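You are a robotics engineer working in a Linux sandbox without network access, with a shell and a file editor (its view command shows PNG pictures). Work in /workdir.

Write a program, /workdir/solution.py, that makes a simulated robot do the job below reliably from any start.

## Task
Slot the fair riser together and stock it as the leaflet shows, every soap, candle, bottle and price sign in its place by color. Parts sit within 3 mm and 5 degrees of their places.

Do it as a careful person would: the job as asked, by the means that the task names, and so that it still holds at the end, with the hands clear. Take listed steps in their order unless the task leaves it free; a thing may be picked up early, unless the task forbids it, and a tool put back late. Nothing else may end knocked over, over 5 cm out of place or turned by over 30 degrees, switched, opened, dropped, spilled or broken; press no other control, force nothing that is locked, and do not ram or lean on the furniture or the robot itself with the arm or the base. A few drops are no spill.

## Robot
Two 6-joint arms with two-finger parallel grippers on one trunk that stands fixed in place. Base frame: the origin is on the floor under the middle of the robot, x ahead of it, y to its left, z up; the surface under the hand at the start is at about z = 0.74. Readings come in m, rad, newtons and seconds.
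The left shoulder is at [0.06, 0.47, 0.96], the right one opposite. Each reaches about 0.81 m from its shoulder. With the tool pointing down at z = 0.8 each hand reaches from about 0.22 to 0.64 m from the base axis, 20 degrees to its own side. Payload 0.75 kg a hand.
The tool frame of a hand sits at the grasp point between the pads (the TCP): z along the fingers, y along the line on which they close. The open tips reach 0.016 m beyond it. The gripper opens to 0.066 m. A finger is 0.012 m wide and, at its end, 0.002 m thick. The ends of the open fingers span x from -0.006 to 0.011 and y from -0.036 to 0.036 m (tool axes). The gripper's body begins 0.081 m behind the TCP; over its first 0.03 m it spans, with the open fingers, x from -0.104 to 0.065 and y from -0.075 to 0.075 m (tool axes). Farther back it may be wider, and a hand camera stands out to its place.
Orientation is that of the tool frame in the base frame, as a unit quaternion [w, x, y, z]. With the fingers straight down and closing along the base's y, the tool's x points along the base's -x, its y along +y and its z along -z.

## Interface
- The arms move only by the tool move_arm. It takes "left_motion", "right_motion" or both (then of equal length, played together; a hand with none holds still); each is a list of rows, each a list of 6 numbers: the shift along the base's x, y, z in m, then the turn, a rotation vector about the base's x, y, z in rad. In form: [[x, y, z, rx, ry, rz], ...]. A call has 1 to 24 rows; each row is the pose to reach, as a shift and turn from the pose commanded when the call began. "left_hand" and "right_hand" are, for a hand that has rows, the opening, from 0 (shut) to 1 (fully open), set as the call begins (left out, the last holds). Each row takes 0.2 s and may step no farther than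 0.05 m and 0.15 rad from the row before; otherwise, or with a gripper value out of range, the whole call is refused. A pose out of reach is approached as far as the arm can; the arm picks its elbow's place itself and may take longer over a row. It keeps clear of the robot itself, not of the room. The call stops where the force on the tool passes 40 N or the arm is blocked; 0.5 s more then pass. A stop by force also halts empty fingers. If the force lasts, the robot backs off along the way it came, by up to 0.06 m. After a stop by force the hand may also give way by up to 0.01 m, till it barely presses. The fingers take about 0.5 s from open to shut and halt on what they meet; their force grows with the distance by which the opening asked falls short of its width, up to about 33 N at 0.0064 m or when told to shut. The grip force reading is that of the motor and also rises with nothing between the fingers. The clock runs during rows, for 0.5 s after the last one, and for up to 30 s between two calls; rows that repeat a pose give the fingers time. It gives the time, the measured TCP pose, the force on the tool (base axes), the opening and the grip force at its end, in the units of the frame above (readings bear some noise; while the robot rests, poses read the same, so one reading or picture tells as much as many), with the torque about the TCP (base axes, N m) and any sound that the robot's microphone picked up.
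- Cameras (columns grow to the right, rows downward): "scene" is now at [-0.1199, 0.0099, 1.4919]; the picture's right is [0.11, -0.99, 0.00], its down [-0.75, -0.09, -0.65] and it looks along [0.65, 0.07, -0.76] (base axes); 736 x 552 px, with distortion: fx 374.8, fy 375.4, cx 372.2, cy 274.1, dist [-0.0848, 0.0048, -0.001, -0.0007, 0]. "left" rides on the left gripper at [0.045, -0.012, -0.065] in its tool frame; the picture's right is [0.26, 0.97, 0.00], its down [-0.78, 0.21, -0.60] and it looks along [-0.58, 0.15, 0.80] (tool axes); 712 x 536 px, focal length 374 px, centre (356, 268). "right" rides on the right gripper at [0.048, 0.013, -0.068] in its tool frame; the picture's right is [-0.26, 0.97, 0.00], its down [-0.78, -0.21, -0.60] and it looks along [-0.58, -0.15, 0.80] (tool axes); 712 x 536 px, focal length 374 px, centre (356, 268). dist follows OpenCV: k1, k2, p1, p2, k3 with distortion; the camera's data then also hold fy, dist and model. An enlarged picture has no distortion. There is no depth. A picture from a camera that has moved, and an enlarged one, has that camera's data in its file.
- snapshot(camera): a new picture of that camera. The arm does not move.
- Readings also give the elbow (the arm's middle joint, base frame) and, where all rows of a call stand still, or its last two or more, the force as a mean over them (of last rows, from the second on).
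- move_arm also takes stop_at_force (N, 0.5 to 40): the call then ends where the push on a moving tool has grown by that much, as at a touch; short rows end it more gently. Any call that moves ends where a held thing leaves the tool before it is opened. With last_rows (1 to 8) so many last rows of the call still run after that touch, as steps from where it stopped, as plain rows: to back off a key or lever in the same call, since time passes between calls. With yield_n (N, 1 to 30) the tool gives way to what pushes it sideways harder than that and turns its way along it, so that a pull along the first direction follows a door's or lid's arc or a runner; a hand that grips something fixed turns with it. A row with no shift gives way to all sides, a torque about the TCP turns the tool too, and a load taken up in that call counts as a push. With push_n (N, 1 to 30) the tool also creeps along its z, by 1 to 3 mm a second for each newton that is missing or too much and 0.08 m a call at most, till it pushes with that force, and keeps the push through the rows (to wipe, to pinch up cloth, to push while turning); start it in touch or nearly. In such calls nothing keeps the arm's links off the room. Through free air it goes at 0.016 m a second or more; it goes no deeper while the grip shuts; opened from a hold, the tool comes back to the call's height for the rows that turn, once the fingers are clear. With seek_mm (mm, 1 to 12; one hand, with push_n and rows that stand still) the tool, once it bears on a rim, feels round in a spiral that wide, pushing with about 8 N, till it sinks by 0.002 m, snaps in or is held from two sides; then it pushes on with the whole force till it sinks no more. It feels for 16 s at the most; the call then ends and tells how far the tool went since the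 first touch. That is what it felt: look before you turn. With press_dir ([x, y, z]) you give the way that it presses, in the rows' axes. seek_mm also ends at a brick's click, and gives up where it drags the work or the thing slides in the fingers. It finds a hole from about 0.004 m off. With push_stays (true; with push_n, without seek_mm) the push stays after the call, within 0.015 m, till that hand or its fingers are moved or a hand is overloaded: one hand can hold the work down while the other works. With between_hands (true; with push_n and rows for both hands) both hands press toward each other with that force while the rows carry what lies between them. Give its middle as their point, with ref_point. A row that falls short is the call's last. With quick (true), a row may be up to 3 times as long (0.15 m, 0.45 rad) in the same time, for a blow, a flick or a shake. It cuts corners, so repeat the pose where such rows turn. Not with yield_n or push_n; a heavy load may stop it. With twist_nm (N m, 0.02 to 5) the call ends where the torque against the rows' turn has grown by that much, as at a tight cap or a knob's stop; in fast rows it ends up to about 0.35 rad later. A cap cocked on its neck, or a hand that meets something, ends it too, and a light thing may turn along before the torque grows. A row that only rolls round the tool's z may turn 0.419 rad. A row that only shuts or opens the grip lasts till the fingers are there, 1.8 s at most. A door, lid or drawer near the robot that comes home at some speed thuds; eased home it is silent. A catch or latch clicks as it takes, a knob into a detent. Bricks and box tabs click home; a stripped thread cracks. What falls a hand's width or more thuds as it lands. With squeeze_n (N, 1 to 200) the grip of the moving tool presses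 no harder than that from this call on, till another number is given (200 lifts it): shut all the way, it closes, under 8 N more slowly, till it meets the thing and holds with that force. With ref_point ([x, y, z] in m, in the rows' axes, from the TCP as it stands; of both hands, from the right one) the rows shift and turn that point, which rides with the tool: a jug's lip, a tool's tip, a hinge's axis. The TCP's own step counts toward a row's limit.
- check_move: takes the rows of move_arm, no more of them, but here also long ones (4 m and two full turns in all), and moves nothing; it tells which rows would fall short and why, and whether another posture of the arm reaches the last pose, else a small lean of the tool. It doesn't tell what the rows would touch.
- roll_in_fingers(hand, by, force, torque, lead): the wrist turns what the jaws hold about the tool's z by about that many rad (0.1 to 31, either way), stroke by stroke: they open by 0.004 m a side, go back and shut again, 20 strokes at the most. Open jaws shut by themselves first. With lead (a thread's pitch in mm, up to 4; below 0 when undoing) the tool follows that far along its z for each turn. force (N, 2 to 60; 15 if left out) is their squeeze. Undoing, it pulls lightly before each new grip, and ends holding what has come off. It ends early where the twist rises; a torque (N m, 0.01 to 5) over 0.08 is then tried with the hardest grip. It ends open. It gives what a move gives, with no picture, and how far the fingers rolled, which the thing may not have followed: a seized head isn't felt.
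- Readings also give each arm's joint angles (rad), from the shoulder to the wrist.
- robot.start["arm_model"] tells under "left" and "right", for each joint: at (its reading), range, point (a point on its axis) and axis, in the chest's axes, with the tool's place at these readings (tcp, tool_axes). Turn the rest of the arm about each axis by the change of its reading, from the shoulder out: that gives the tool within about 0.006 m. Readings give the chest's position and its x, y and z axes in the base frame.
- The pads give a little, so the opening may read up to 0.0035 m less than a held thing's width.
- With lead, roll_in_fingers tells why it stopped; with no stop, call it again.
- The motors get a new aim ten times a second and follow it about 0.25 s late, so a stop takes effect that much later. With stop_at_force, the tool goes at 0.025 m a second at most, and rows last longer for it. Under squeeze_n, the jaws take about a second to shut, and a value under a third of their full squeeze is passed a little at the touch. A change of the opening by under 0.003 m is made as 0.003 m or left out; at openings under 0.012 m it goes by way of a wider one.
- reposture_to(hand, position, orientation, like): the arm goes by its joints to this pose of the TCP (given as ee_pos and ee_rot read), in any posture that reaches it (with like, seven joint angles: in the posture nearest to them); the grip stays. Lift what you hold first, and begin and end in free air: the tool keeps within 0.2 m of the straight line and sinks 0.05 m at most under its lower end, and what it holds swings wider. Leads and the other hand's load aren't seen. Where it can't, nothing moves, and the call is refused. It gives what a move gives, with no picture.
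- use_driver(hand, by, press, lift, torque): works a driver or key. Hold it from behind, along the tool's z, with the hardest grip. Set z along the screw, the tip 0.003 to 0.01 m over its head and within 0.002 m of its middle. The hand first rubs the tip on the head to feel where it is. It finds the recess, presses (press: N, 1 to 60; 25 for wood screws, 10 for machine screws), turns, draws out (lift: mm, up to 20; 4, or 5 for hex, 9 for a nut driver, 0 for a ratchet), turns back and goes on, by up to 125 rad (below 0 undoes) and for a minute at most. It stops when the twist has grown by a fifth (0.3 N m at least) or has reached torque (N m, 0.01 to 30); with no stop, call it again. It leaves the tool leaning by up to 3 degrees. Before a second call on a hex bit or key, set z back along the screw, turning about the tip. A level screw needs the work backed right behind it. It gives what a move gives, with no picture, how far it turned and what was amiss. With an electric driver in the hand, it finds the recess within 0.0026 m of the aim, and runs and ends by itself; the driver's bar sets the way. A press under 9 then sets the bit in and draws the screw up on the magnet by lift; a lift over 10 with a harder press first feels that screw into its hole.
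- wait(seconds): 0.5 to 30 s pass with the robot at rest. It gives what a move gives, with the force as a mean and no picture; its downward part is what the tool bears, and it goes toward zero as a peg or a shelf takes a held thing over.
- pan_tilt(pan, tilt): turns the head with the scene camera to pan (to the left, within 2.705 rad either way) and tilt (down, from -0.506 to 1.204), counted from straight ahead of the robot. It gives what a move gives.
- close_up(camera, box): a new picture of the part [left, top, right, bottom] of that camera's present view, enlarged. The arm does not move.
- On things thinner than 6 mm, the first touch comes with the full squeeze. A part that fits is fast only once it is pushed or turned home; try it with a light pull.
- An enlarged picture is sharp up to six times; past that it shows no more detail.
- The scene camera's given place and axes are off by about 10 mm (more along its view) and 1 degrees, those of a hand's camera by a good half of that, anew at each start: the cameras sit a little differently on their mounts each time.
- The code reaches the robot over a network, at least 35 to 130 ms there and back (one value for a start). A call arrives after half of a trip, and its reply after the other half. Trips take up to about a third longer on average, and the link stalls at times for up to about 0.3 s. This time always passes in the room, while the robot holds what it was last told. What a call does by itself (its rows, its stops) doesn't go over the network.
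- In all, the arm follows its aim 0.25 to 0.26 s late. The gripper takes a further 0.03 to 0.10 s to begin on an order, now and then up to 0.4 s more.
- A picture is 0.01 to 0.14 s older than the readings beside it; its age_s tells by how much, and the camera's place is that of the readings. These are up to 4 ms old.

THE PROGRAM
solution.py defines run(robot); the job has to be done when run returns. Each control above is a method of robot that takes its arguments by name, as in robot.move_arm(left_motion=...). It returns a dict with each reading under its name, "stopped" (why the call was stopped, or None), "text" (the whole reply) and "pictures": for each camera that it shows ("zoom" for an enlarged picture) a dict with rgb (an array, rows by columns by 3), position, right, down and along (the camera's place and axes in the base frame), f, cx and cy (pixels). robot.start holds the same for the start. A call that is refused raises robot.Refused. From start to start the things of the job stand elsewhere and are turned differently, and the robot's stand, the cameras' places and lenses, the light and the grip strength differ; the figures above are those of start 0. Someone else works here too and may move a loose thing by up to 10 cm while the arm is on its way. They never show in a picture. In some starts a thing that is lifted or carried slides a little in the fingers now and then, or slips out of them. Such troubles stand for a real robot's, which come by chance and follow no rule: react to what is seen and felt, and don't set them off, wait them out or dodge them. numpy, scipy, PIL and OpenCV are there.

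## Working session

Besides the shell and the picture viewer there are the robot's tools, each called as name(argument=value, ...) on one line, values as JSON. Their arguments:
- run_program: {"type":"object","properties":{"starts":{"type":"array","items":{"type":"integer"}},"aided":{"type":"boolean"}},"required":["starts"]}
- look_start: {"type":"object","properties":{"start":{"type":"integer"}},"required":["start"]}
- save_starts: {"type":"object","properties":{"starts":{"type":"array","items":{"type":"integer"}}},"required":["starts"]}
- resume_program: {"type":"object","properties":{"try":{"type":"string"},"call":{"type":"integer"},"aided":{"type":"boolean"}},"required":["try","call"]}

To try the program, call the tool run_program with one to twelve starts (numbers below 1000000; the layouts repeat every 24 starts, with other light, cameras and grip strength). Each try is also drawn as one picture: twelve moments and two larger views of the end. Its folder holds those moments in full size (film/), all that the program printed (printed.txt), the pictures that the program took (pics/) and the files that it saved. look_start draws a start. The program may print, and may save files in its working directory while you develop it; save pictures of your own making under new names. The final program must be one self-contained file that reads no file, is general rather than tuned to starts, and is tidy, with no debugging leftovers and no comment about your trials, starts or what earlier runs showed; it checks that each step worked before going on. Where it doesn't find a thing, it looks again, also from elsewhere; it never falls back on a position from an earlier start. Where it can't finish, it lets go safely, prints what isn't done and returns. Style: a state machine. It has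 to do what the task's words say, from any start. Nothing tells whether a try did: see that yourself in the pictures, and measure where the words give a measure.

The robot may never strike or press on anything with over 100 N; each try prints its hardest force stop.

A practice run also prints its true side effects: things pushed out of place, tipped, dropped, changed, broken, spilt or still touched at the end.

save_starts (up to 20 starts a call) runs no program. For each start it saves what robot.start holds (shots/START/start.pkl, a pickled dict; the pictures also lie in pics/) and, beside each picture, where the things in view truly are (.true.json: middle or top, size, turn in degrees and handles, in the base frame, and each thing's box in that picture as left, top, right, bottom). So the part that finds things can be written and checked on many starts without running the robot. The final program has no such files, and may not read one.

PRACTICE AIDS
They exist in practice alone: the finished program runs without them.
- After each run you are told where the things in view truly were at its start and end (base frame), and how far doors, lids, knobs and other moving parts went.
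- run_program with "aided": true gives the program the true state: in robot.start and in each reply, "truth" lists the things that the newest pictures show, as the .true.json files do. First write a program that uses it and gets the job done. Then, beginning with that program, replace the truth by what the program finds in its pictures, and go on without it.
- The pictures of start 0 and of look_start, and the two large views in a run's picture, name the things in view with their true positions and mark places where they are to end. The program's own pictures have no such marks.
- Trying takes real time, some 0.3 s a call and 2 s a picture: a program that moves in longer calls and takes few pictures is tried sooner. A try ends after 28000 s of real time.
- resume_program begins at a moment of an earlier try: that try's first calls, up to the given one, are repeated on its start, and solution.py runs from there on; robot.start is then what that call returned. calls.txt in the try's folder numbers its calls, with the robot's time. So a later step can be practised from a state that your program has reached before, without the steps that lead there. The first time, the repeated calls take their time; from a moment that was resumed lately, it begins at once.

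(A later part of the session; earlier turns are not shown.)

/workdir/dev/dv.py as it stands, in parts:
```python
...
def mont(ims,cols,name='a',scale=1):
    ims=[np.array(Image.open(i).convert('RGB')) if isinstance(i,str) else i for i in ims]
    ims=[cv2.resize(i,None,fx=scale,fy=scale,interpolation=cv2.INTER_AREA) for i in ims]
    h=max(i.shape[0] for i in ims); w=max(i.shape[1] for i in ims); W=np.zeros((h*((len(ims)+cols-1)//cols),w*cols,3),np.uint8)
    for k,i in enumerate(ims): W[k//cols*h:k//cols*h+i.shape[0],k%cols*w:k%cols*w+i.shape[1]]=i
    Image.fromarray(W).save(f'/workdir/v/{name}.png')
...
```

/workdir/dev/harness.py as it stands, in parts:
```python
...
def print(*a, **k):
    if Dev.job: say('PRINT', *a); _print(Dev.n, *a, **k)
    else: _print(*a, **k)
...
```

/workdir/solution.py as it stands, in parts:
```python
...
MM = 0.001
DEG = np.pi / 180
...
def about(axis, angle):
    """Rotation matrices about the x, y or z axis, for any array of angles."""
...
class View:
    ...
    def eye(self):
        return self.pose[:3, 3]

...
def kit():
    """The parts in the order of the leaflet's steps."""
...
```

run_program(starts=[121,123,124,127,129,130,133,135,137,139,140,142])

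```text
start 121: the program ran to its end; ended at 1624 s after 935 calls; force stops 0; side effects: none; picture: runs/040_start121/film.png
truly, at the start (base frame, m): riser base middle [0.55, 0.146, 0.756], turned -90.0 degrees; stepped side middle [0.518, -0.114, 0.861], turned 0.0 degrees; stepped side middle [0.518, -0.151, 0.861], turned 0.0 degrees; front rail middle [0.515, -0.044, 0.762], turned 0.0 degrees; header sign middle [0.515, -0.078, 0.777], turned 0.0 degrees; soap shelf middle [0.515, 0.444, 0.755], turned 0.0 degrees; pink guest soap middle [0.375, 0.061, 0.77], turned -90.0 degrees; green guest soap middle [0.375, 0.231, 0.77], turned -90.0 degrees; purple guest soap middle [0.351, 0.15, 0.77], turned -134.0 degrees; pink price sign middle [0.399, -0.209, 0.771], turned -90.0 degrees; candle shelf middle [0.548, 0.61, 0.753], turned -16.0 degrees; yellow travel candle middle [0.57, -0.33, 0.757], turned 0.0 degrees; red travel candle middle [0.651, -0.347, 0.757], turned 79.0 degrees; teal travel candle middle [0.451, -0.348, 0.757], turned 4.0 degrees; yellow price sign middle [0.363, -0.209, 0.771], turned -90.0 degrees; bottle shelf middle [0.515, 0.356, 0.755], turned 0.0 degrees
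truly, at the end (base frame, m): riser base middle [0.55, 0.146, 0.756], turned -90.0 degrees; stepped side middle [0.551, 0.282, 0.865], turned 0.0 degrees; stepped side middle [0.552, 0.01, 0.865], turned 0.0 degrees; front rail middle [0.44, 0.145, 0.776], turned -90.0 degrees; header sign middle [0.662, 0.146, 0.964], turned 90.0 degrees; soap shelf middle [0.489, 0.145, 0.801], turned -90.0 degrees; pink guest soap middle [0.49, 0.24, 0.823], turned -90.0 degrees; green guest soap middle [0.489, 0.177, 0.823], turned 91.0 degrees; purple guest soap middle [0.49, 0.114, 0.823], turned 90.0 degrees; pink price sign middle [0.489, 0.05, 0.819], turned -90.0 degrees; candle shelf middle [0.553, 0.145, 0.837], turned -90.0 degrees; yellow travel candle middle [0.554, 0.239, 0.855], turned -160.0 degrees; red travel candle middle [0.553, 0.177, 0.855], turned -85.0 degrees; teal travel candle middle [0.553, 0.114, 0.855], turned 120.0 degrees; yellow price sign middle [0.553, 0.048, 0.855], turned 90.0 degrees; bottle shelf middle [0.616, 0.145, 0.873], turned -90.0 degrees
grasp: the right arm stopped: stopped in row 7 (right hand): the held thing left the tool; the commanded pose is now the measured one
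set_down: the right arm stopped: stopped in row 7 (right hand): the held thing left the tool; the commanded pose is now the measured one

start 123: the program ran to its end; ended at 1451 s after 839 calls; force stops 0; side effects: none; picture: runs/040_start123/film.png
truly, at the start (base frame, m): riser base middle [0.5, 0.196, 0.756], turned -90.0 degrees; stepped side middle [0.468, -0.064, 0.861], turned 0.0 degrees; stepped side middle [0.468, -0.101, 0.861], turned 0.0 degrees; front rail middle [0.465, 0.006, 0.762], turned 0.0 degrees; header sign middle [0.465, -0.028, 0.777], turned 0.0 degrees; soap shelf middle [0.465, 0.494, 0.755], turned 0.0 degrees; pink guest soap middle [0.325, 0.111, 0.77], turned -90.0 degrees; green guest soap middle [0.311, 0.305, 0.77], turned 44.0 degrees; purple guest soap middle [0.305, 0.245, 0.77], turned 92.0 degrees; pink price sign middle [0.349, -0.159, 0.771], turned -90.0 degrees; candle shelf middle [0.465, 0.582, 0.755], turned 0.0 degrees; yellow travel candle middle [0.487, -0.217, 0.766], turned -90.0 degrees; red travel candle middle [0.549, -0.289, 0.757], turned -88.0 degrees; teal travel candle middle [0.408, -0.261, 0.762], turned 137.0 degrees; yellow price sign middle [0.313, -0.159, 0.771], turned -90.0 degrees; bottle shelf middle [0.465, 0.406, 0.755], turned 0.0 degrees
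truly, at the end (base frame, m): riser base middle [0.5, 0.196, 0.756], turned -90.0 degrees; stepped side middle [0.501, 0.059, 0.865], turned 0.0 degrees; stepped side middle [0.501, 0.331, 0.865], turned 0.0 degrees; front rail middle [0.39, 0.195, 0.776], turned -90.0 degrees; header sign middle [0.612, 0.196, 0.964], turned -90.0 degrees; soap shelf middle [0.438, 0.196, 0.801], turned -90.0 degrees; pink guest soap middle [0.439, 0.29, 0.823], turned -90.0 degrees; green guest soap middle [0.438, 0.227, 0.823], turned 90.0 degrees; purple guest soap middle [0.439, 0.164, 0.823], turned -90.0 degrees; pink price sign middle [0.439, 0.1, 0.819], turned 90.0 degrees; candle shelf middle [0.503, 0.195, 0.837], turned -90.0 degrees; yellow travel candle middle [0.504, 0.289, 0.855], turned -27.0 degrees; red travel candle middle [0.503, 0.226, 0.855], turned -1.0 degrees; teal travel candle middle [0.503, 0.163, 0.855], turned 163.0 degrees; yellow price sign middle [0.503, 0.099, 0.855], turned -90.0 degrees; bottle shelf middle [0.566, 0.195, 0.873], turned -90.0 degrees
release: the yellow sign has not stayed in its place

start 124: the program ran to its end; ended at 1349 s after 752 calls; force stops 0; side effects: none; picture: runs/040_start124/film.png
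truly, at the start (base frame, m): riser base middle [0.5, 0.096, 0.756], turned -90.0 degrees; stepped side middle [0.468, -0.164, 0.861], turned 0.0 degrees; stepped side middle [0.468, -0.201, 0.861], turned 0.0 degrees; front rail middle [0.465, -0.094, 0.762], turned 0.0 degrees; header sign middle [0.465, -0.128, 0.777], turned 0.0 degrees; soap shelf middle [0.465, 0.394, 0.755], turned 0.0 degrees; pink guest soap middle [0.325, 0.011, 0.77], turned -90.0 degrees; green guest soap middle [0.325, 0.181, 0.77], turned -90.0 degrees; purple guest soap middle [0.279, 0.106, 0.766], turned 3.0 degrees; pink price sign middle [0.349, -0.259, 0.771], turned -90.0 degrees; candle shelf middle [0.465, 0.482, 0.755], turned 0.0 degrees; yellow travel candle middle [0.462, -0.343, 0.766], turned -110.0 degrees; red travel candle middle [0.532, -0.393, 0.757], turned -12.0 degrees; teal travel candle middle [0.383, -0.358, 0.762], turned 175.0 degrees; yellow price sign middle [0.313, -0.259, 0.771], turned -90.0 degrees; bottle shelf middle [0.465, 0.306, 0.755], turned 0.0 degrees
truly, at the end (base frame, m): riser base middle [0.5, 0.096, 0.756], turned -90.0 degrees; stepped side middle [0.5, 0.232, 0.865], turned 0.0 degrees; stepped side middle [0.501, -0.04, 0.865], turned 0.0 degrees; front rail middle [0.39, 0.096, 0.776], turned 90.0 degrees; header sign middle [0.611, 0.096, 0.964], turned -90.0 degrees; soap shelf middle [0.438, 0.096, 0.801], turned -90.0 degrees; pink guest soap middle [0.438, 0.19, 0.823], turned -90.0 degrees; green guest soap middle [0.437, 0.127, 0.823], turned 91.0 degrees; purple guest soap middle [0.438, 0.064, 0.823], turned 90.0 degrees; pink price sign middle [0.438, 0.001, 0.819], turned 90.0 degrees; candle shelf middle [0.501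, 0.096, 0.837], turned -90.0 degrees; yellow travel candle middle [0.502, 0.19, 0.855], turned 1.0 degrees; red travel candle middle [0.501, 0.128, 0.855], turned 95.0 degrees; teal travel candle middle [0.502, 0.064, 0.855], turned -62.0 degrees; yellow price sign middle [0.501, 0.001, 0.855], turned 90.0 degrees; bottle shelf middle [0.566, 0.096, 0.873], turned -90.0 degrees

start 127: the program ran to its end; ended at 2098 s after 1133 calls; force stops 0; side effects: none; picture: runs/040_start127/film.png
truly, at the start (base frame, m): riser base middle [0.515, 0.184, 0.756], turned 90.0 degrees; stepped side middle [0.468, -0.064, 0.861], turned 0.0 degrees; stepped side middle [0.468, -0.101, 0.861], turned 0.0 degrees; front rail middle [0.465, 0.006, 0.762], turned 0.0 degrees; header sign middle [0.465, -0.028, 0.777], turned 0.0 degrees; soap shelf middle [0.465, 0.494, 0.755], turned 0.0 degrees; pink guest soap middle [0.325, 0.111, 0.77], turned -90.0 degrees; green guest soap middle [0.298, 0.272, 0.77], turned 121.0 degrees; purple guest soap middle [0.325, 0.196, 0.77], turned -90.0 degrees; pink price sign middle [0.349, -0.159, 0.771], turned -90.0 degrees; candle shelf middle [0.518, 0.667, 0.753], turned -44.0 degrees; yellow travel candle middle [0.571, -0.302, 0.757], turned 102.0 degrees; red travel candle middle [0.61, -0.23, 0.766], turned -177.0 degrees; teal travel candle middle [0.416, -0.3, 0.757], turned 128.0 degrees; yellow price sign middle [0.313, -0.159, 0.771], turned -90.0 degrees; bottle shelf middle [0.465, 0.406, 0.755], turned 0.0 degrees
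truly, at the end (base frame, m): riser base middle [0.481, 0.192, 0.756], turned -87.0 degrees; stepped side middle [0.489, 0.056, 0.865], turned 3.0 degrees; stepped side middle [0.475, 0.328, 0.865], turned 3.0 degrees; front rail middle [0.371, 0.186, 0.776], turned -87.0 degrees; header sign middle [0.593, 0.197, 0.964], turned -87.0 degrees; soap shelf middle [0.42, 0.188, 0.801], turned -87.0 degrees; pink guest soap middle [0.414, 0.283, 0.823], turned 93.0 degrees; green guest soap middle [0.418, 0.22, 0.823], turned -87.0 degrees; purple guest soap middle [0.421, 0.157, 0.823], turned -87.0 degrees; pink price sign middle [0.425, 0.094, 0.819], turned -87.0 degrees; candle shelf middle [0.483, 0.192, 0.837], turned -87.0 degrees; yellow travel candle middle [0.479, 0.286, 0.855], turned -94.0 degrees; red travel candle middle [0.482, 0.223, 0.855], turned 22.0 degrees; teal travel candle middle [0.484, 0.161, 0.855], turned -96.0 degrees; yellow price sign middle [0.488, 0.096, 0.855], turned -87.0 degrees; bottle shelf middle [0.547, 0.195, 0.873], turned -87.0 degrees

start 129: the program ran to its end; ended at 1240 s after 735 calls; force stops 0; side effects: none; picture: runs/040_start129/film.png
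truly, at the start (base frame, m): riser base middle [0.5, 0.246, 0.756], turned -90.0 degrees; stepped side middle [0.468, -0.014, 0.861], turned 0.0 degrees; stepped side middle [0.468, -0.051, 0.861], turned 0.0 degrees; front rail middle [0.465, 0.056, 0.762], turned 0.0 degrees; header sign middle [0.465, 0.022, 0.777], turned 0.0 degrees; soap shelf middle [0.465, 0.544, 0.755], turned 0.0 degrees; pink guest soap middle [0.304, 0.144, 0.77], turned 47.0 degrees; green guest soap middle [0.325, 0.331, 0.77], turned -90.0 degrees; purple guest soap middle [0.298, 0.246, 0.77], turned -88.0 degrees; pink price sign middle [0.349, -0.109, 0.771], turned -90.0 degrees; candle shelf middle [0.487, 0.641, 0.755], turned -177.0 degrees; yellow travel candle middle [0.478, -0.238, 0.757], turned 88.0 degrees; red travel candle middle [0.566, -0.225, 0.757], turned -138.0 degrees; teal travel candle middle [0.373, -0.192, 0.766], turned -30.0 degrees; yellow price sign middle [0.313, -0.109, 0.771], turned -90.0 degrees; bottle shelf middle [0.465, 0.456, 0.755], turned 0.0 degrees
truly, at the end (base frame, m): riser base middle [0.5, 0.246, 0.756], turned -90.0 degrees; stepped side middle [0.501, 0.382, 0.865], turned 0.0 degrees; stepped side middle [0.501, 0.11, 0.865], turned 0.0 degrees; front rail middle [0.39, 0.245, 0.776], turned -90.0 degrees; header sign middle [0.612, 0.245, 0.964], turned -90.0 degrees; soap shelf middle [0.438, 0.245, 0.801], turned -90.0 degrees; pink guest soap middle [0.439, 0.339, 0.823], turned -90.0 degrees; green guest soap middle [0.438, 0.277, 0.823], turned -91.0 degrees; purple guest soap middle [0.439, 0.213, 0.823], turned 90.0 degrees; pink price sign middle [0.438, 0.148, 0.819], turned -90.0 degrees; candle shelf middle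 [0.502, 0.245, 0.837], turned -90.0 degrees; yellow travel candle middle [0.503, 0.339, 0.855], turned -127.0 degrees; red travel candle middle [0.503, 0.277, 0.855], turned 102.0 degrees; teal travel candle middle [0.503, 0.213, 0.855], turned 131.0 degrees; yellow price sign middle [0.502, 0.149, 0.855], turned -90.0 degrees; bottle shelf middle [0.566, 0.246, 0.873], turned -90.0 degrees

start 130: the program ran to its end; ended at 1485 s after 865 calls; force stops 0; side effects: none; picture: runs/040_start130/film.png
truly, at the start (base frame, m): riser base middle [0.45, 0.146, 0.756], turned -90.0 degrees; stepped side middle [0.418, -0.114, 0.861], turned 0.0 degrees; stepped side middle [0.418, -0.151, 0.861], turned 0.0 degrees; front rail middle [0.415, -0.044, 0.762], turned 0.0 degrees; header sign middle [0.415, -0.078, 0.777], turned 0.0 degrees; soap shelf middle [0.415, 0.444, 0.755], turned 0.0 degrees; pink guest soap middle [0.224, 0.083, 0.765], turned 144.0 degrees; green guest soap middle [0.248, 0.222, 0.77], turned 122.0 degrees; purple guest soap middle [0.235, 0.149, 0.768], turned 155.0 degrees; pink price sign middle [0.299, -0.209, 0.771], turned -90.0 degrees; candle shelf middle [0.44, 0.55, 0.755], turned 172.0 degrees; yellow travel candle middle [0.409, -0.352, 0.757], turned 0.0 degrees; red travel candle middle [0.511, -0.323, 0.757], turned -87.0 degrees; teal travel candle middle [0.359, -0.267, 0.766], turned -90.0 degrees; yellow price sign middle [0.263, -0.209, 0.771], turned -90.0 degrees; bottle shelf middle [0.415, 0.356, 0.755], turned 0.0 degrees
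truly, at the end (base frame, m): riser base middle [0.449, 0.146, 0.756], turned -90.0 degrees; stepped side middle [0.449, 0.282, 0.865], turned 0.0 degrees; stepped side middle [0.451, 0.01, 0.865], turned 1.0 degrees; front rail middle [0.339, 0.145, 0.776], turned -90.0 degrees; header sign middle [0.56, 0.147, 0.964], turned -90.0 degrees; soap shelf middle [0.387, 0.145, 0.801], turned -90.0 degrees; pink guest soap middle [0.386, 0.24, 0.823], turned 90.0 degrees; green guest soap middle [0.387, 0.177, 0.823], turned 90.0 degrees; purple guest soap middle [0.386, 0.114, 0.823], turned 90.0 degrees; pink price sign middle [0.387, 0.05, 0.819], turned 90.0 degrees; candle shelf middle [0.451, 0.146, 0.837], turned -90.0 degrees; yellow travel candle middle [0.45, 0.241, 0.855], turned -25.0 degrees; red travel candle middle [0.452, 0.178, 0.855], turned -9.0 degrees; teal travel candle middle [0.451, 0.117, 0.855], turned 139.0 degrees; yellow price sign middle [0.451, 0.051, 0.855], turned 90.0 degrees; bottle shelf middle [0.515, 0.146, 0.873], turned -90.0 degrees
release: the left side has not stayed in its place

start 133: the program ran to its end; ended at 831 s after 422 calls; force stops 0; side effects: none; picture: runs/040_start133/film.png
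truly, at the start (base frame, m): riser base middle [0.507, 0.2, 0.756], turned -91.0 degrees; stepped side middle [0.469, -0.059, 0.861], turned -1.0 degrees; stepped side middle [0.468, -0.096, 0.861], turned -1.0 degrees; front rail middle [0.468, 0.011, 0.762], turned -1.0 degrees; header sign middle [0.467, -0.023, 0.777], turned -1.0 degrees; soap shelf middle [0.48, 0.499, 0.755], turned -1.0 degrees; pink guest soap middle [0.322, 0.143, 0.77], turned 158.0 degrees; green guest soap middle [0.321, 0.268, 0.77], turned 165.0 degrees; purple guest soap middle [0.332, 0.205, 0.77], turned -91.0 degrees; pink price sign middle [0.348, -0.151, 0.771], turned -91.0 degrees; candle shelf middle [0.462, 0.652, 0.754], turned 153.0 degrees; yellow travel candle middle [0.509, -0.28, 0.757], turned 87.0 degrees; red travel candle middle [0.584, -0.294, 0.757], turned 172.0 degrees; teal travel candle middle [0.381, -0.285, 0.757], turned -87.0 degrees; yellow price sign middle [0.312, -0.15, 0.771], turned -91.0 degrees; bottle shelf middle [0.478, 0.411, 0.755], turned -1.0 degrees
truly, at the end (base frame, m): riser base middle [0.507, 0.2, 0.756], turned -91.0 degrees; stepped side middle [0.511, 0.336, 0.865], turned -1.0 degrees; stepped side middle [0.504, 0.064, 0.865], turned -1.0 degrees; front rail middle [0.396, 0.203, 0.776], turned -92.0 degrees; header sign middle [0.688, 0.292, 0.765], turned -81.0 degrees; soap shelf middle [0.445, 0.201, 0.801], turned -91.0 degrees; pink guest soap middle [0.322, 0.143, 0.77], turned 158.0 degrees; green guest soap middle [0.321, 0.268, 0.77], turned 165.0 degrees; purple guest soap middle [0.332, 0.204, 0.77], turned -91.0 degrees; pink price sign middle [0.348, -0.151, 0.771], turned -91.0 degrees; candle shelf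 middle [0.508, 0.199, 0.837], turned -92.0 degrees; yellow travel candle middle [0.509, -0.28, 0.757], turned 87.0 degrees; red travel candle middle [0.584, -0.294, 0.757], turned 172.0 degrees; teal travel candle middle [0.381, -0.285, 0.757], turned -87.0 degrees; yellow price sign middle [0.312, -0.15, 0.771], turned -91.0 degrees; bottle shelf middle [0.573, 0.198, 0.873], turned -92.0 degrees
bring: the left arm stopped: stopped in row 12 (left hand): the held thing left the tool; the commanded pose is now the measured one
locate: the header is not found
locate: the header is not found
plan: no way to take the header
plan: no way to take the header
plan: no way to take the header
plan: no way to take the header
plan: no way to take the header
plan: no way to take the header
Not done: header, blue bottle, white bottle, orange bottle, yellow candle, red candle, teal candle, pink soap, green soap, purple soap, blue sign, yellow sign, pink sign

start 135: the program ran to its end; ended at 1241 s after 726 calls; force stops 0; side effects: none; picture: runs/040_start135/film.png
truly, at the start (base frame, m): riser base middle [0.5, 0.146, 0.756], turned -90.0 degrees; stepped side middle [0.468, -0.114, 0.861], turned 0.0 degrees; stepped side middle [0.468, -0.151, 0.861], turned 0.0 degrees; front rail middle [0.465, -0.044, 0.762], turned 0.0 degrees; header sign middle [0.465, -0.078, 0.777], turned 0.0 degrees; soap shelf middle [0.465, 0.444, 0.755], turned 0.0 degrees; pink guest soap middle [0.325, 0.061, 0.77], turned -90.0 degrees; green guest soap middle [0.314, 0.282, 0.77], turned -19.0 degrees; purple guest soap middle [0.304, 0.191, 0.77], turned 166.0 degrees; pink price sign middle [0.349, -0.209, 0.771], turned -90.0 degrees; candle shelf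 middle [0.465, 0.532, 0.755], turned 0.0 degrees; yellow travel candle middle [0.477, -0.305, 0.763], turned -133.0 degrees; red travel candle middle [0.557, -0.282, 0.766], turned -7.0 degrees; teal travel candle middle [0.401, -0.309, 0.762], turned -84.0 degrees; yellow price sign middle [0.313, -0.209, 0.771], turned -90.0 degrees; bottle shelf middle [0.465, 0.356, 0.755], turned 0.0 degrees
truly, at the end (base frame, m): riser base middle [0.5, 0.146, 0.756], turned -90.0 degrees; stepped side middle [0.501, 0.282, 0.865], turned 0.0 degrees; stepped side middle [0.501, 0.01, 0.865], turned 0.0 degrees; front rail middle [0.389, 0.146, 0.776], turned 90.0 degrees; header sign middle [0.612, 0.146, 0.964], turned -90.0 degrees; soap shelf middle [0.438, 0.146, 0.801], turned -90.0 degrees; pink guest soap middle [0.439, 0.24, 0.823], turned -91.0 degrees; green guest soap middle [0.439, 0.177, 0.823], turned 90.0 degrees; purple guest soap middle [0.438, 0.114, 0.823], turned -90.0 degrees; pink price sign middle [0.438, 0.051, 0.819], turned 90.0 degrees; candle shelf middle [0.502, 0.146, 0.837], turned -90.0 degrees; yellow travel candle middle [0.503, 0.24, 0.855], turned 7.0 degrees; red travel candle middle [0.502, 0.177, 0.855], turned -110.0 degrees; teal travel candle middle [0.501, 0.114, 0.855], turned 38.0 degrees; yellow price sign middle [0.502, 0.05, 0.855], turned -90.0 degrees; bottle shelf middle [0.566, 0.146, 0.873], turned -90.0 degrees

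start 137: the program ran to its end; ended at 1364 s after 771 calls; force stops 0; side effects: none; picture: runs/040_start137/film.png
truly, at the start (base frame, m): riser base middle [0.449, 0.046, 0.756], turned -90.0 degrees; stepped side middle [0.418, -0.214, 0.861], turned 0.0 degrees; stepped side middle [0.418, -0.251, 0.861], turned 0.0 degrees; front rail middle [0.415, -0.144, 0.762], turned 0.0 degrees; header sign middle [0.415, -0.178, 0.777], turned 0.0 degrees; soap shelf middle [0.415, 0.344, 0.755], turned 0.0 degrees; pink guest soap middle [0.246, -0.016, 0.77], turned -55.0 degrees; green guest soap middle [0.224, 0.125, 0.765], turned -179.0 degrees; purple guest soap middle [0.275, 0.046, 0.77], turned -90.0 degrees; pink price sign middle [0.299, -0.309, 0.771], turned -90.0 degrees; candle shelf middle [0.405, 0.517, 0.746], turned -179.0 degrees; yellow travel candle middle [0.437, -0.367, 0.766], turned -90.0 degrees; red travel candle middle [0.545, -0.383, 0.766], turned -50.0 degrees; teal travel candle middle [0.358, -0.414, 0.761], turned 76.0 degrees; yellow price sign middle [0.263, -0.309, 0.771], turned -90.0 degrees; bottle shelf middle [0.415, 0.256, 0.755], turned 0.0 degrees
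truly, at the end (base frame, m): riser base middle [0.45, 0.046, 0.756], turned -90.0 degrees; stepped side middle [0.451, 0.182, 0.865], turned 0.0 degrees; stepped side middle [0.451, -0.09, 0.865], turned 0.0 degrees; front rail middle [0.339, 0.045, 0.776], turned 90.0 degrees; header sign middle [0.561, 0.046, 0.964], turned 90.0 degrees; soap shelf middle [0.388, 0.045, 0.801], turned -90.0 degrees; pink guest soap middle [0.388, 0.14, 0.823], turned 90.0 degrees; green guest soap middle [0.389, 0.076, 0.823], turned -90.0 degrees; purple guest soap middle [0.388, 0.015, 0.823], turned -90.0 degrees; pink price sign middle [0.387, -0.051, 0.819], turned -90.0 degrees; candle shelf middle [0.452, 0.046, 0.837], turned -90.0 degrees; yellow travel candle middle [0.453, 0.141, 0.855], turned 180.0 degrees; red travel candle middle [0.451, 0.079, 0.855], turned 28.0 degrees; teal travel candle middle [0.451, 0.014, 0.855], turned -163.0 degrees; yellow price sign middle [0.452, -0.049, 0.855], turned 90.0 degrees; bottle shelf middle [0.516, 0.046, 0.873], turned -90.0 degrees

start 139: the program ran to its end; ended at 1537 s after 910 calls; force stops 0; side effects: none; picture: runs/040_start139/film.png
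truly, at the start (base frame, m): riser base middle [0.449, 0.146, 0.756], turned -90.0 degrees; stepped side middle [0.418, -0.114, 0.861], turned 0.0 degrees; stepped side middle [0.418, -0.151, 0.861], turned 0.0 degrees; front rail middle [0.415, -0.044, 0.762], turned 0.0 degrees; header sign middle [0.415, -0.078, 0.777], turned 0.0 degrees; soap shelf middle [0.415, 0.444, 0.755], turned 0.0 degrees; pink guest soap middle [0.278, 0.086, 0.77], turned 36.0 degrees; green guest soap middle [0.275, 0.231, 0.77], turned -90.0 degrees; purple guest soap middle [0.26, 0.165, 0.77], turned 100.0 degrees; pink price sign middle [0.299, -0.209, 0.771], turned -90.0 degrees; candle shelf middle [0.373, 0.57, 0.755], turned -15.0 degrees; yellow travel candle middle [0.424, -0.347, 0.757], turned 21.0 degrees; red travel candle middle [0.596, -0.343, 0.757], turned 175.0 degrees; teal travel candle middle [0.332, -0.28, 0.766], turned -96.0 degrees; yellow price sign middle [0.263, -0.209, 0.771], turned -90.0 degrees; bottle shelf middle [0.415, 0.356, 0.755], turned 0.0 degrees
truly, at the end (base frame, m): riser base middle [0.448, 0.147, 0.756], turned -89.0 degrees; stepped side middle [0.448, 0.282, 0.865], turned 1.0 degrees; stepped side middle [0.451, 0.01, 0.865], turned 1.0 degrees; front rail middle [0.339, 0.145, 0.776], turned -89.0 degrees; header sign middle [0.561, 0.147, 0.964], turned -89.0 degrees; soap shelf middle [0.386, 0.146, 0.801], turned -89.0 degrees; pink guest soap middle [0.386, 0.24, 0.823], turned -89.0 degrees; green guest soap middle [0.386, 0.177, 0.823], turned -90.0 degrees; purple guest soap middle [0.387, 0.114, 0.823], turned 90.0 degrees; pink price sign middle [0.387, 0.051, 0.819], turned 91.0 degrees; candle shelf middle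 [0.45, 0.147, 0.837], turned -89.0 degrees; yellow travel candle middle [0.45, 0.241, 0.855], turned 62.0 degrees; red travel candle middle [0.45, 0.179, 0.855], turned -106.0 degrees; teal travel candle middle [0.45, 0.116, 0.855], turned 130.0 degrees; yellow price sign middle [0.452, 0.051, 0.855], turned 90.0 degrees; bottle shelf middle [0.514, 0.147, 0.873], turned -89.0 degrees
bring: the left arm stopped: stopped in row 5 (left hand): the held thing left the tool; the commanded pose is now the measured one

start 140: the program ran to its end; ended at 1556 s after 922 calls; force stops 0; side effects: none; picture: runs/040_start140/film.png
truly, at the start (base frame, m): riser base middle [0.5, 0.196, 0.756], turned -90.0 degrees; stepped side middle [0.468, -0.064, 0.861], turned 0.0 degrees; stepped side middle [0.468, -0.101, 0.861], turned 0.0 degrees; front rail middle [0.465, 0.006, 0.762], turned 0.0 degrees; header sign middle [0.465, -0.028, 0.777], turned 0.0 degrees; soap shelf middle [0.465, 0.494, 0.755], turned 0.0 degrees; pink guest soap middle [0.303, 0.126, 0.77], turned 41.0 degrees; green guest soap middle [0.325, 0.281, 0.77], turned -90.0 degrees; purple guest soap middle [0.308, 0.213, 0.77], turned -97.0 degrees; pink price sign middle [0.349, -0.159, 0.771], turned -90.0 degrees; candle shelf middle [0.425, 0.654, 0.753], turned -158.0 degrees; yellow travel candle middle [0.509, -0.298, 0.757], turned -134.0 degrees; red travel candle middle [0.625, -0.298, 0.757], turned -54.0 degrees; teal travel candle middle [0.431, -0.283, 0.757], turned 90.0 degrees; yellow price sign middle [0.313, -0.159, 0.771], turned -90.0 degrees; bottle shelf middle [0.465, 0.406, 0.755], turned 0.0 degrees
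truly, at the end (base frame, m): riser base middle [0.5, 0.196, 0.756], turned -90.0 degrees; stepped side middle [0.501, 0.331, 0.865], turned 0.0 degrees; stepped side middle [0.501, 0.059, 0.865], turned 0.0 degrees; front rail middle [0.389, 0.195, 0.776], turned -90.0 degrees; header sign middle [0.612, 0.195, 0.964], turned -90.0 degrees; soap shelf middle [0.438, 0.195, 0.801], turned -90.0 degrees; pink guest soap middle [0.439, 0.289, 0.823], turned 90.0 degrees; green guest soap middle [0.438, 0.226, 0.823], turned -90.0 degrees; purple guest soap middle [0.438, 0.163, 0.823], turned 91.0 degrees; pink price sign middle [0.438, 0.1, 0.819], turned -90.0 degrees; candle shelf middle [0.502, 0.195, 0.837], turned -90.0 degrees; yellow travel candle middle [0.502, 0.289, 0.855], turned -21.0 degrees; red travel candle middle [0.502, 0.227, 0.855], turned -154.0 degrees; teal travel candle middle [0.502, 0.163, 0.855], turned -109.0 degrees; yellow price sign middle [0.502, 0.098, 0.855], turned -90.0 degrees; bottle shelf middle [0.566, 0.195, 0.873], turned -90.0 degrees
hand_over: the right arm stopped: stopped in row 5 (right hand): the held thing left the tool; the commanded pose is now the measured one
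set_down: the left arm stopped: stopped in row 4 (left hand): the held thing left the tool; the commanded pose is now the measured one
bring: the left arm stopped: stopped in row 6 (left hand): the held thing left the tool; the commanded pose is now the measured one

start 142: the program ran to its end; ended at 2020 s after 1165 calls; force stops 0; side effects: none; picture: runs/040_start142/film.png
truly, at the start (base frame, m): riser base middle [0.582, 0.135, 0.756], turned -174.0 degrees; stepped side middle [0.418, -0.114, 0.861], turned 0.0 degrees; stepped side middle [0.418, -0.151, 0.861], turned 0.0 degrees; front rail middle [0.415, -0.044, 0.762], turned 0.0 degrees; header sign middle [0.415, -0.078, 0.777], turned 0.0 degrees; soap shelf middle [0.415, 0.444, 0.755], turned 0.0 degrees; pink guest soap middle [0.31, 0.075, 0.77], turned 108.0 degrees; green guest soap middle [0.271, 0.285, 0.77], turned -86.0 degrees; purple guest soap middle [0.28, 0.168, 0.77], turned 173.0 degrees; pink price sign middle [0.299, -0.209, 0.771], turned -90.0 degrees; candle shelf middle [0.383, 0.592, 0.754], turned -2.0 degrees; yellow travel candle middle [0.421, -0.312, 0.762], turned -174.0 degrees; red travel candle middle [0.558, -0.336, 0.757], turned -162.0 degrees; teal travel candle middle [0.335, -0.273, 0.766], turned 88.0 degrees; yellow price sign middle [0.263, -0.209, 0.771], turned -90.0 degrees; bottle shelf middle [0.415, 0.356, 0.755], turned 0.0 degrees
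truly, at the end (base frame, m): riser base middle [0.433, 0.14, 0.756], turned -88.0 degrees; stepped side middle [0.429, 0.276, 0.865], turned 2.0 degrees; stepped side middle [0.439, 0.004, 0.865], turned 2.0 degrees; front rail middle [0.323, 0.135, 0.776], turned 92.0 degrees; header sign middle [0.545, 0.144, 0.964], turned -88.0 degrees; soap shelf middle [0.372, 0.137, 0.801], turned -88.0 degrees; pink guest soap middle [0.369, 0.231, 0.823], turned 92.0 degrees; green guest soap middle [0.371, 0.168, 0.823], turned -88.0 degrees; purple guest soap middle [0.373, 0.106, 0.823], turned 92.0 degrees; pink price sign middle [0.376, 0.042, 0.819], turned 92.0 degrees; candle shelf middle [0.435, 0.14, 0.837], turned -88.0 degrees; yellow travel candle middle [0.432, 0.234, 0.855], turned -61.0 degrees; red travel candle middle [0.434, 0.172, 0.855], turned -73.0 degrees; teal travel candle middle [0.436, 0.11, 0.855], turned -24.0 degrees; yellow price sign middle [0.438, 0.045, 0.855], turned 92.0 degrees; bottle shelf middle [0.499, 0.142, 0.873], turned -88.0 degrees
align: the soap shelf has slipped: the fingers are 60 mm apart
set_down: the soap shelf has slipped: the fingers are 58 mm apart
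```

```bash
cd /workdir; ls runs/040_start124 | head; ls runs/040_start124/film | tail -5; ls runs/040_start124/pics | tail -8; cat dev/ends.py
```

```text
calls.txt
film
film.png
pics
printed.txt
solution.py
07_710s.png
08_831s.png
09_972s.png
10_1207s.png
11_1349s.png
807_zoom.json
807_zoom.png
809_zoom.json
809_zoom.png
810_zoom.json
810_zoom.png
811_zoom.json
811_zoom.png
from dv import *
import re
ims=[]
for d in sorted(glob.glob('/workdir/runs/%s_start*'%sys.argv[1]),key=lambda d:int(d.split('start')[1])):
    if len(sys.argv)>2 and d.split('start')[1] not in sys.argv[2:]: continue
    f=sorted(glob.glob(d+'/k*.pkl'))[-1]; w,views,things,k=undump(f); v=views[0]; v.rgb=cv2.imdecode(v.rgb,1)
    u=v.project(apply(w.base.pose,[[0,0,0.11]]))[0][0].astype(int); im=np.pad(v.rgb,((300,300),(300,300),(0,0)))[u[1]+300-170:u[1]+300+190,u[0]+300-210:u[0]+300+210].copy()
    cv2.putText(im,d.split('start')[1],(5,25),0,0.8,(255,0,255),2); ims.append(im)
mont(ims,4,scale=0.85)
```

```bash
cd /workdir/dev; cat > ends2.py <<'E'
from dv import *
ims=[]
for d in sorted(glob.glob('/workdir/runs/%s_start*'%sys.argv[1]),key=lambda d:int(d.split('start')[1])):
    fs=sorted(glob.glob(d+'/pics/*_zoom.png'),key=lambda f:int(os.path.basename(f).split('_')[0]))
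    im=np.array(Image.open(fs[-2]).convert('RGB')); h,w=im.shape[:2]; k=460/max(h,w); im=cv2.resize(im,None,fx=k,fy=k,interpolation=cv2.INTER_AREA)
    cv2.putText(im,d.split('start')[1]+' '+os.path.basename(fs[-2])[:4],(5,25),0,0.8,(255,0,255),2); ims.append(im)
mont(ims,4)
E
python ends2.py 040; tail -3 ../runs/040_start124/calls.txt | cut -c1-150
```

```text
750 1348.1 s close_up
751 1348.2 s close_up
752 1348.4 s close_up
```

View /workdir/v/a.png

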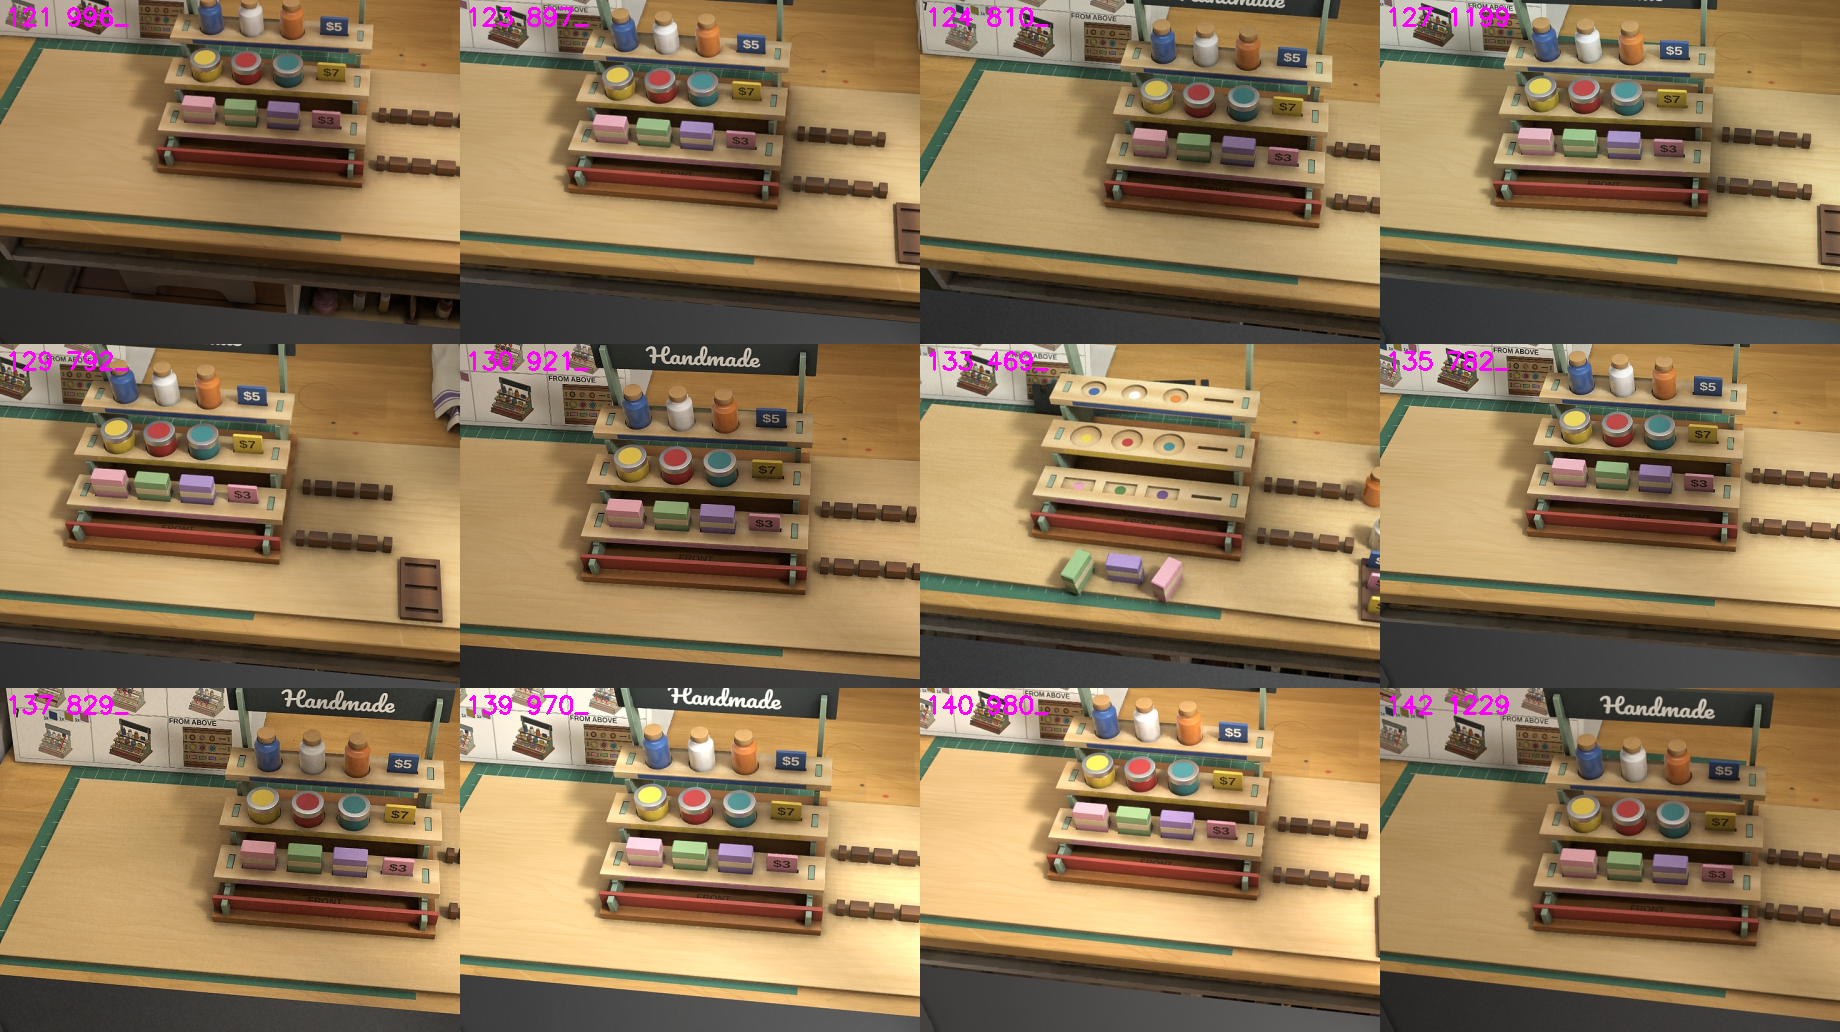

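View /workdir/runs/040_start133/film.png

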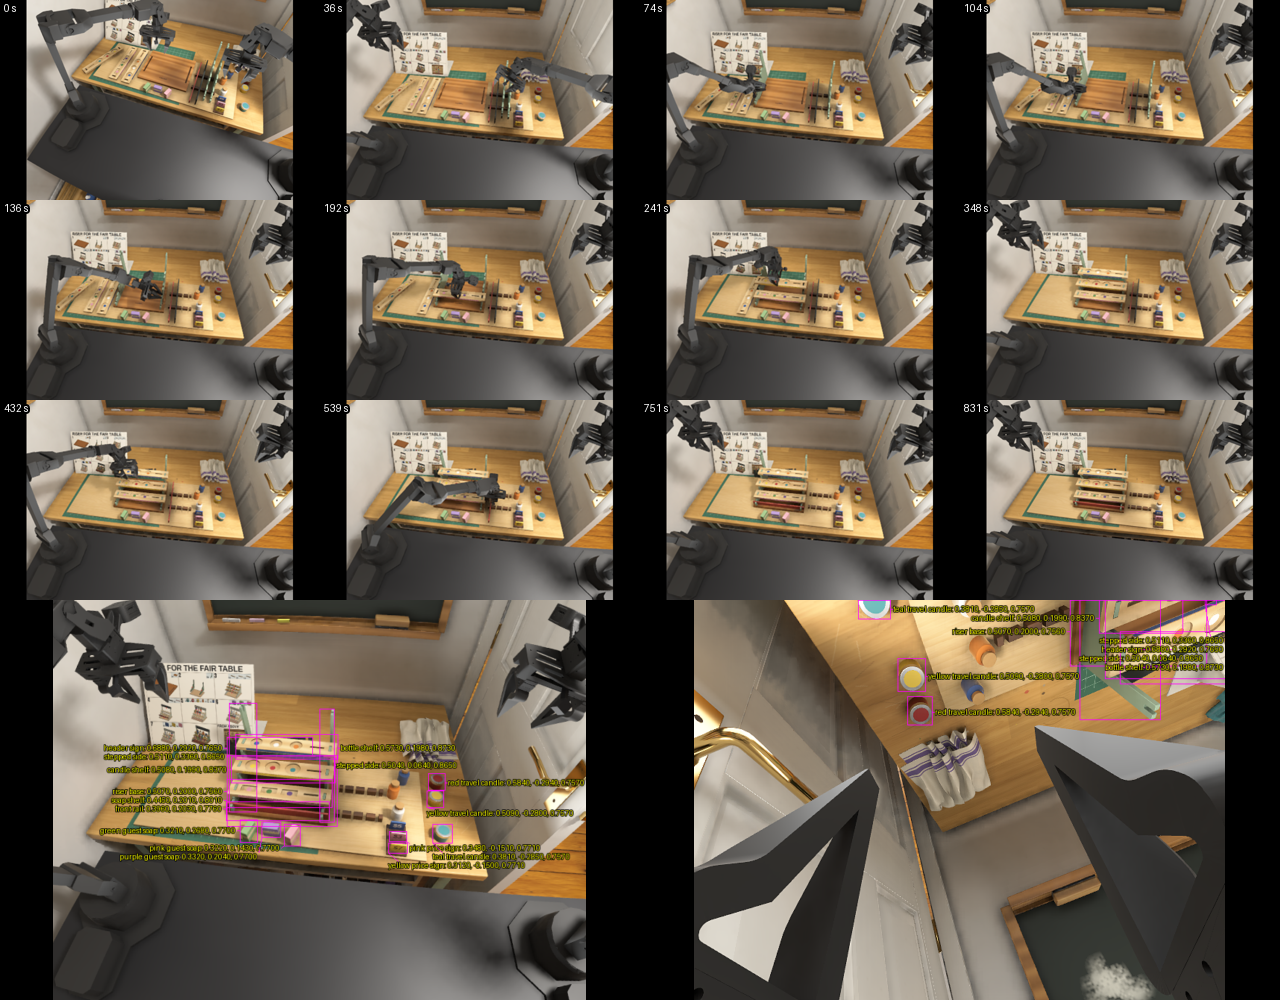

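```bash
cd /workdir/dev; cat > t56.py <<'E'
from dv import *
names=['base','side','side','rail','header','soap shelf','pink soap','green soap','purple soap','pink sign','candle shelf','yellow candle','red candle','teal candle','yellow sign','bottle shelf']
D={121:"550 146 756 -90,551 282 865 0,552 10 865 0,440 145 776 -90,662 146 964 90,489 145 801 -90,490 240 823 -90,489 177 823 91,490 114 823 90,489 50 819 -90,553 145 837 -90,554 239 855 0,553 177 855 0,553 114 855 0,553 48 855 90,616 145 873 -90",
123:"500 196 756 -90,501 59 865 0,501 331 865 0,390 195 776 -90,612 196 964 -90,438 196 801 -90,439 290 823 -90,438 227 823 90,439 164 823 -90,439 100 819 90,503 195 837 -90,504 289 855 0,503 226 855 0,503 163 855 0,503 99 855 -90,566 195 873 -90",
124:"500 96 756 -90,500 232 865 0,501 -40 865 0,390 96 776 90,611 96 964 -90,438 96 801 -90,438 190 823 -90,437 127 823 91,438 64 823 90,438 1 819 90,501 96 837 -90,502 190 855 0,501 128 855 0,502 64 855 0,501 1 855 90,566 96 873 -90",
127:"481 192 756 -87,489 56 865 3,475 328 865 3,371 186 776 -87,593 197 964 -87,420 188 801 -87,414 283 823 93,418 220 823 -87,421 157 823 -87,425 94 819 -87,483 192 837 -87,479 286 855 0,482 223 855 0,484 161 855 0,488 96 855 -87,547 195 873 -87",
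129:"500 246 756 -90,501 382 865 0,501 110 865 0,390 245 776 -90,612 245 964 -90,438 245 801 -90,439 339 823 -90,438 277 823 -91,439 213 823 90,438 148 819 -90,502 245 837 -90,503 339 855 0,503 277 855 0,503 213 855 0,502 149 855 -90,566 246 873 -90",
130:"449 146 756 -90,449 282 865 0,451 10 865 1,339 145 776 -90,560 147 964 -90,387 145 801 -90,386 240 823 90,387 177 823 90,386 114 823 90,387 50 819 90,451 146 837 -90,450 241 855 0,452 178 855 0,451 117 855 0,451 51 855 90,515 146 873 -90",
135:"500 146 756 -90,501 282 865 0,501 10 865 0,389 146 776 90,612 146 964 -90,438 146 801 -90,439 240 823 -91,439 177 823 90,438 114 823 -90,438 51 819 90,502 146 837 -90,503 240 855 0,502 177 855 0,501 114 855 0,502 50 855 -90,566 146 873 -90",
137:"450 46 756 -90,451 182 865 0,451 -90 865 0,339 45 776 90,561 46 964 90,388 45 801 -90,388 140 823 90,389 76 823 -90,388 15 823 -90,387 -51 819 -90,452 46 837 -90,453 141 855 0,451 79 855 0,451 14 855 0,452 -49 855 90,516 46 873 -90",
139:"448 147 756 -89,448 282 865 1,451 10 865 1,339 145 776 -89,561 147 964 -89,386 146 801 -89,386 240 823 -89,386 177 823 -90,387 114 823 90,387 51 819 91,450 147 837 -89,450 241 855 0,450 179 855 0,450 116 855 0,452 51 855 90,514 147 873 -89",
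140:"500 196 756 -90,501 331 865 0,501 59 865 0,389 195 776 -90,612 195 964 -90,438 195 801 -90,439 289 823 90,438 226 823 -90,438 163 823 91,438 100 819 -90,502 195 837 -90,502 289 855 0,502 227 855 0,502 163 855 0,502 98 855 -90,566 195 873 -90",
142:"433 140 756 -88,429 276 865 2,439 4 865 2,323 135 776 92,545 144 964 -88,372 137 801 -88,369 231 823 92,371 168 823 -88,373 106 823 92,376 42 819 92,435 140 837 -88,432 234 855 0,434 172 855 0,436 110 855 0,438 45 855 92,499 142 873 -88"}
K={t.name:t for t in kit()}
def seat(t): return np.eye(4) if t.support is None else seat(t.support)@t.seat
for st,s in D.items():
    A=np.array([r.split() for r in s.split(',')],float); rel=(A[:,:3]-A[0,:3])@about(2,(A[0,3]+90)*DEG); e=[]
    for n,r,a in zip(names[1:],rel[1:],A[1:,3]):
        t=K[('left side' if r[1]>0 else 'right side') if n=='side' else n]
        e.append((np.hypot(*(r[:2]-seat(t)[:2,3]/MM)),n,0 if n.endswith('candle') else abs((a-A[0,3]+45)%90-45)))
    print(st,'worst %.1f mm %s'%max(e)[:2],'worst turn %.0f deg'%max(x[2] for x in e))
E
python t56.py; cmp /workdir/solution.py /workdir/runs/040_start142/solution.py && echo "solution.py is the file that was tried"
```

```text
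121 worst 3.6 mm yellow candle worst turn 1 deg
123 worst 3.6 mm yellow candle worst turn 0 deg
124 worst 1.4 mm yellow candle worst turn 1 deg
127 worst 2.2 mm pink sign worst turn 0 deg
129 worst 2.8 mm yellow candle worst turn 1 deg
130 worst 2.6 mm teal candle worst turn 1 deg
135 worst 2.2 mm yellow candle worst turn 1 deg
137 worst 2.7 mm green soap worst turn 0 deg
139 worst 2.8 mm yellow candle worst turn 1 deg
140 worst 2.8 mm pink soap worst turn 1 deg
142 worst 2.9 mm pink soap worst turn 0 deg
solution.py is the file that was tried
```

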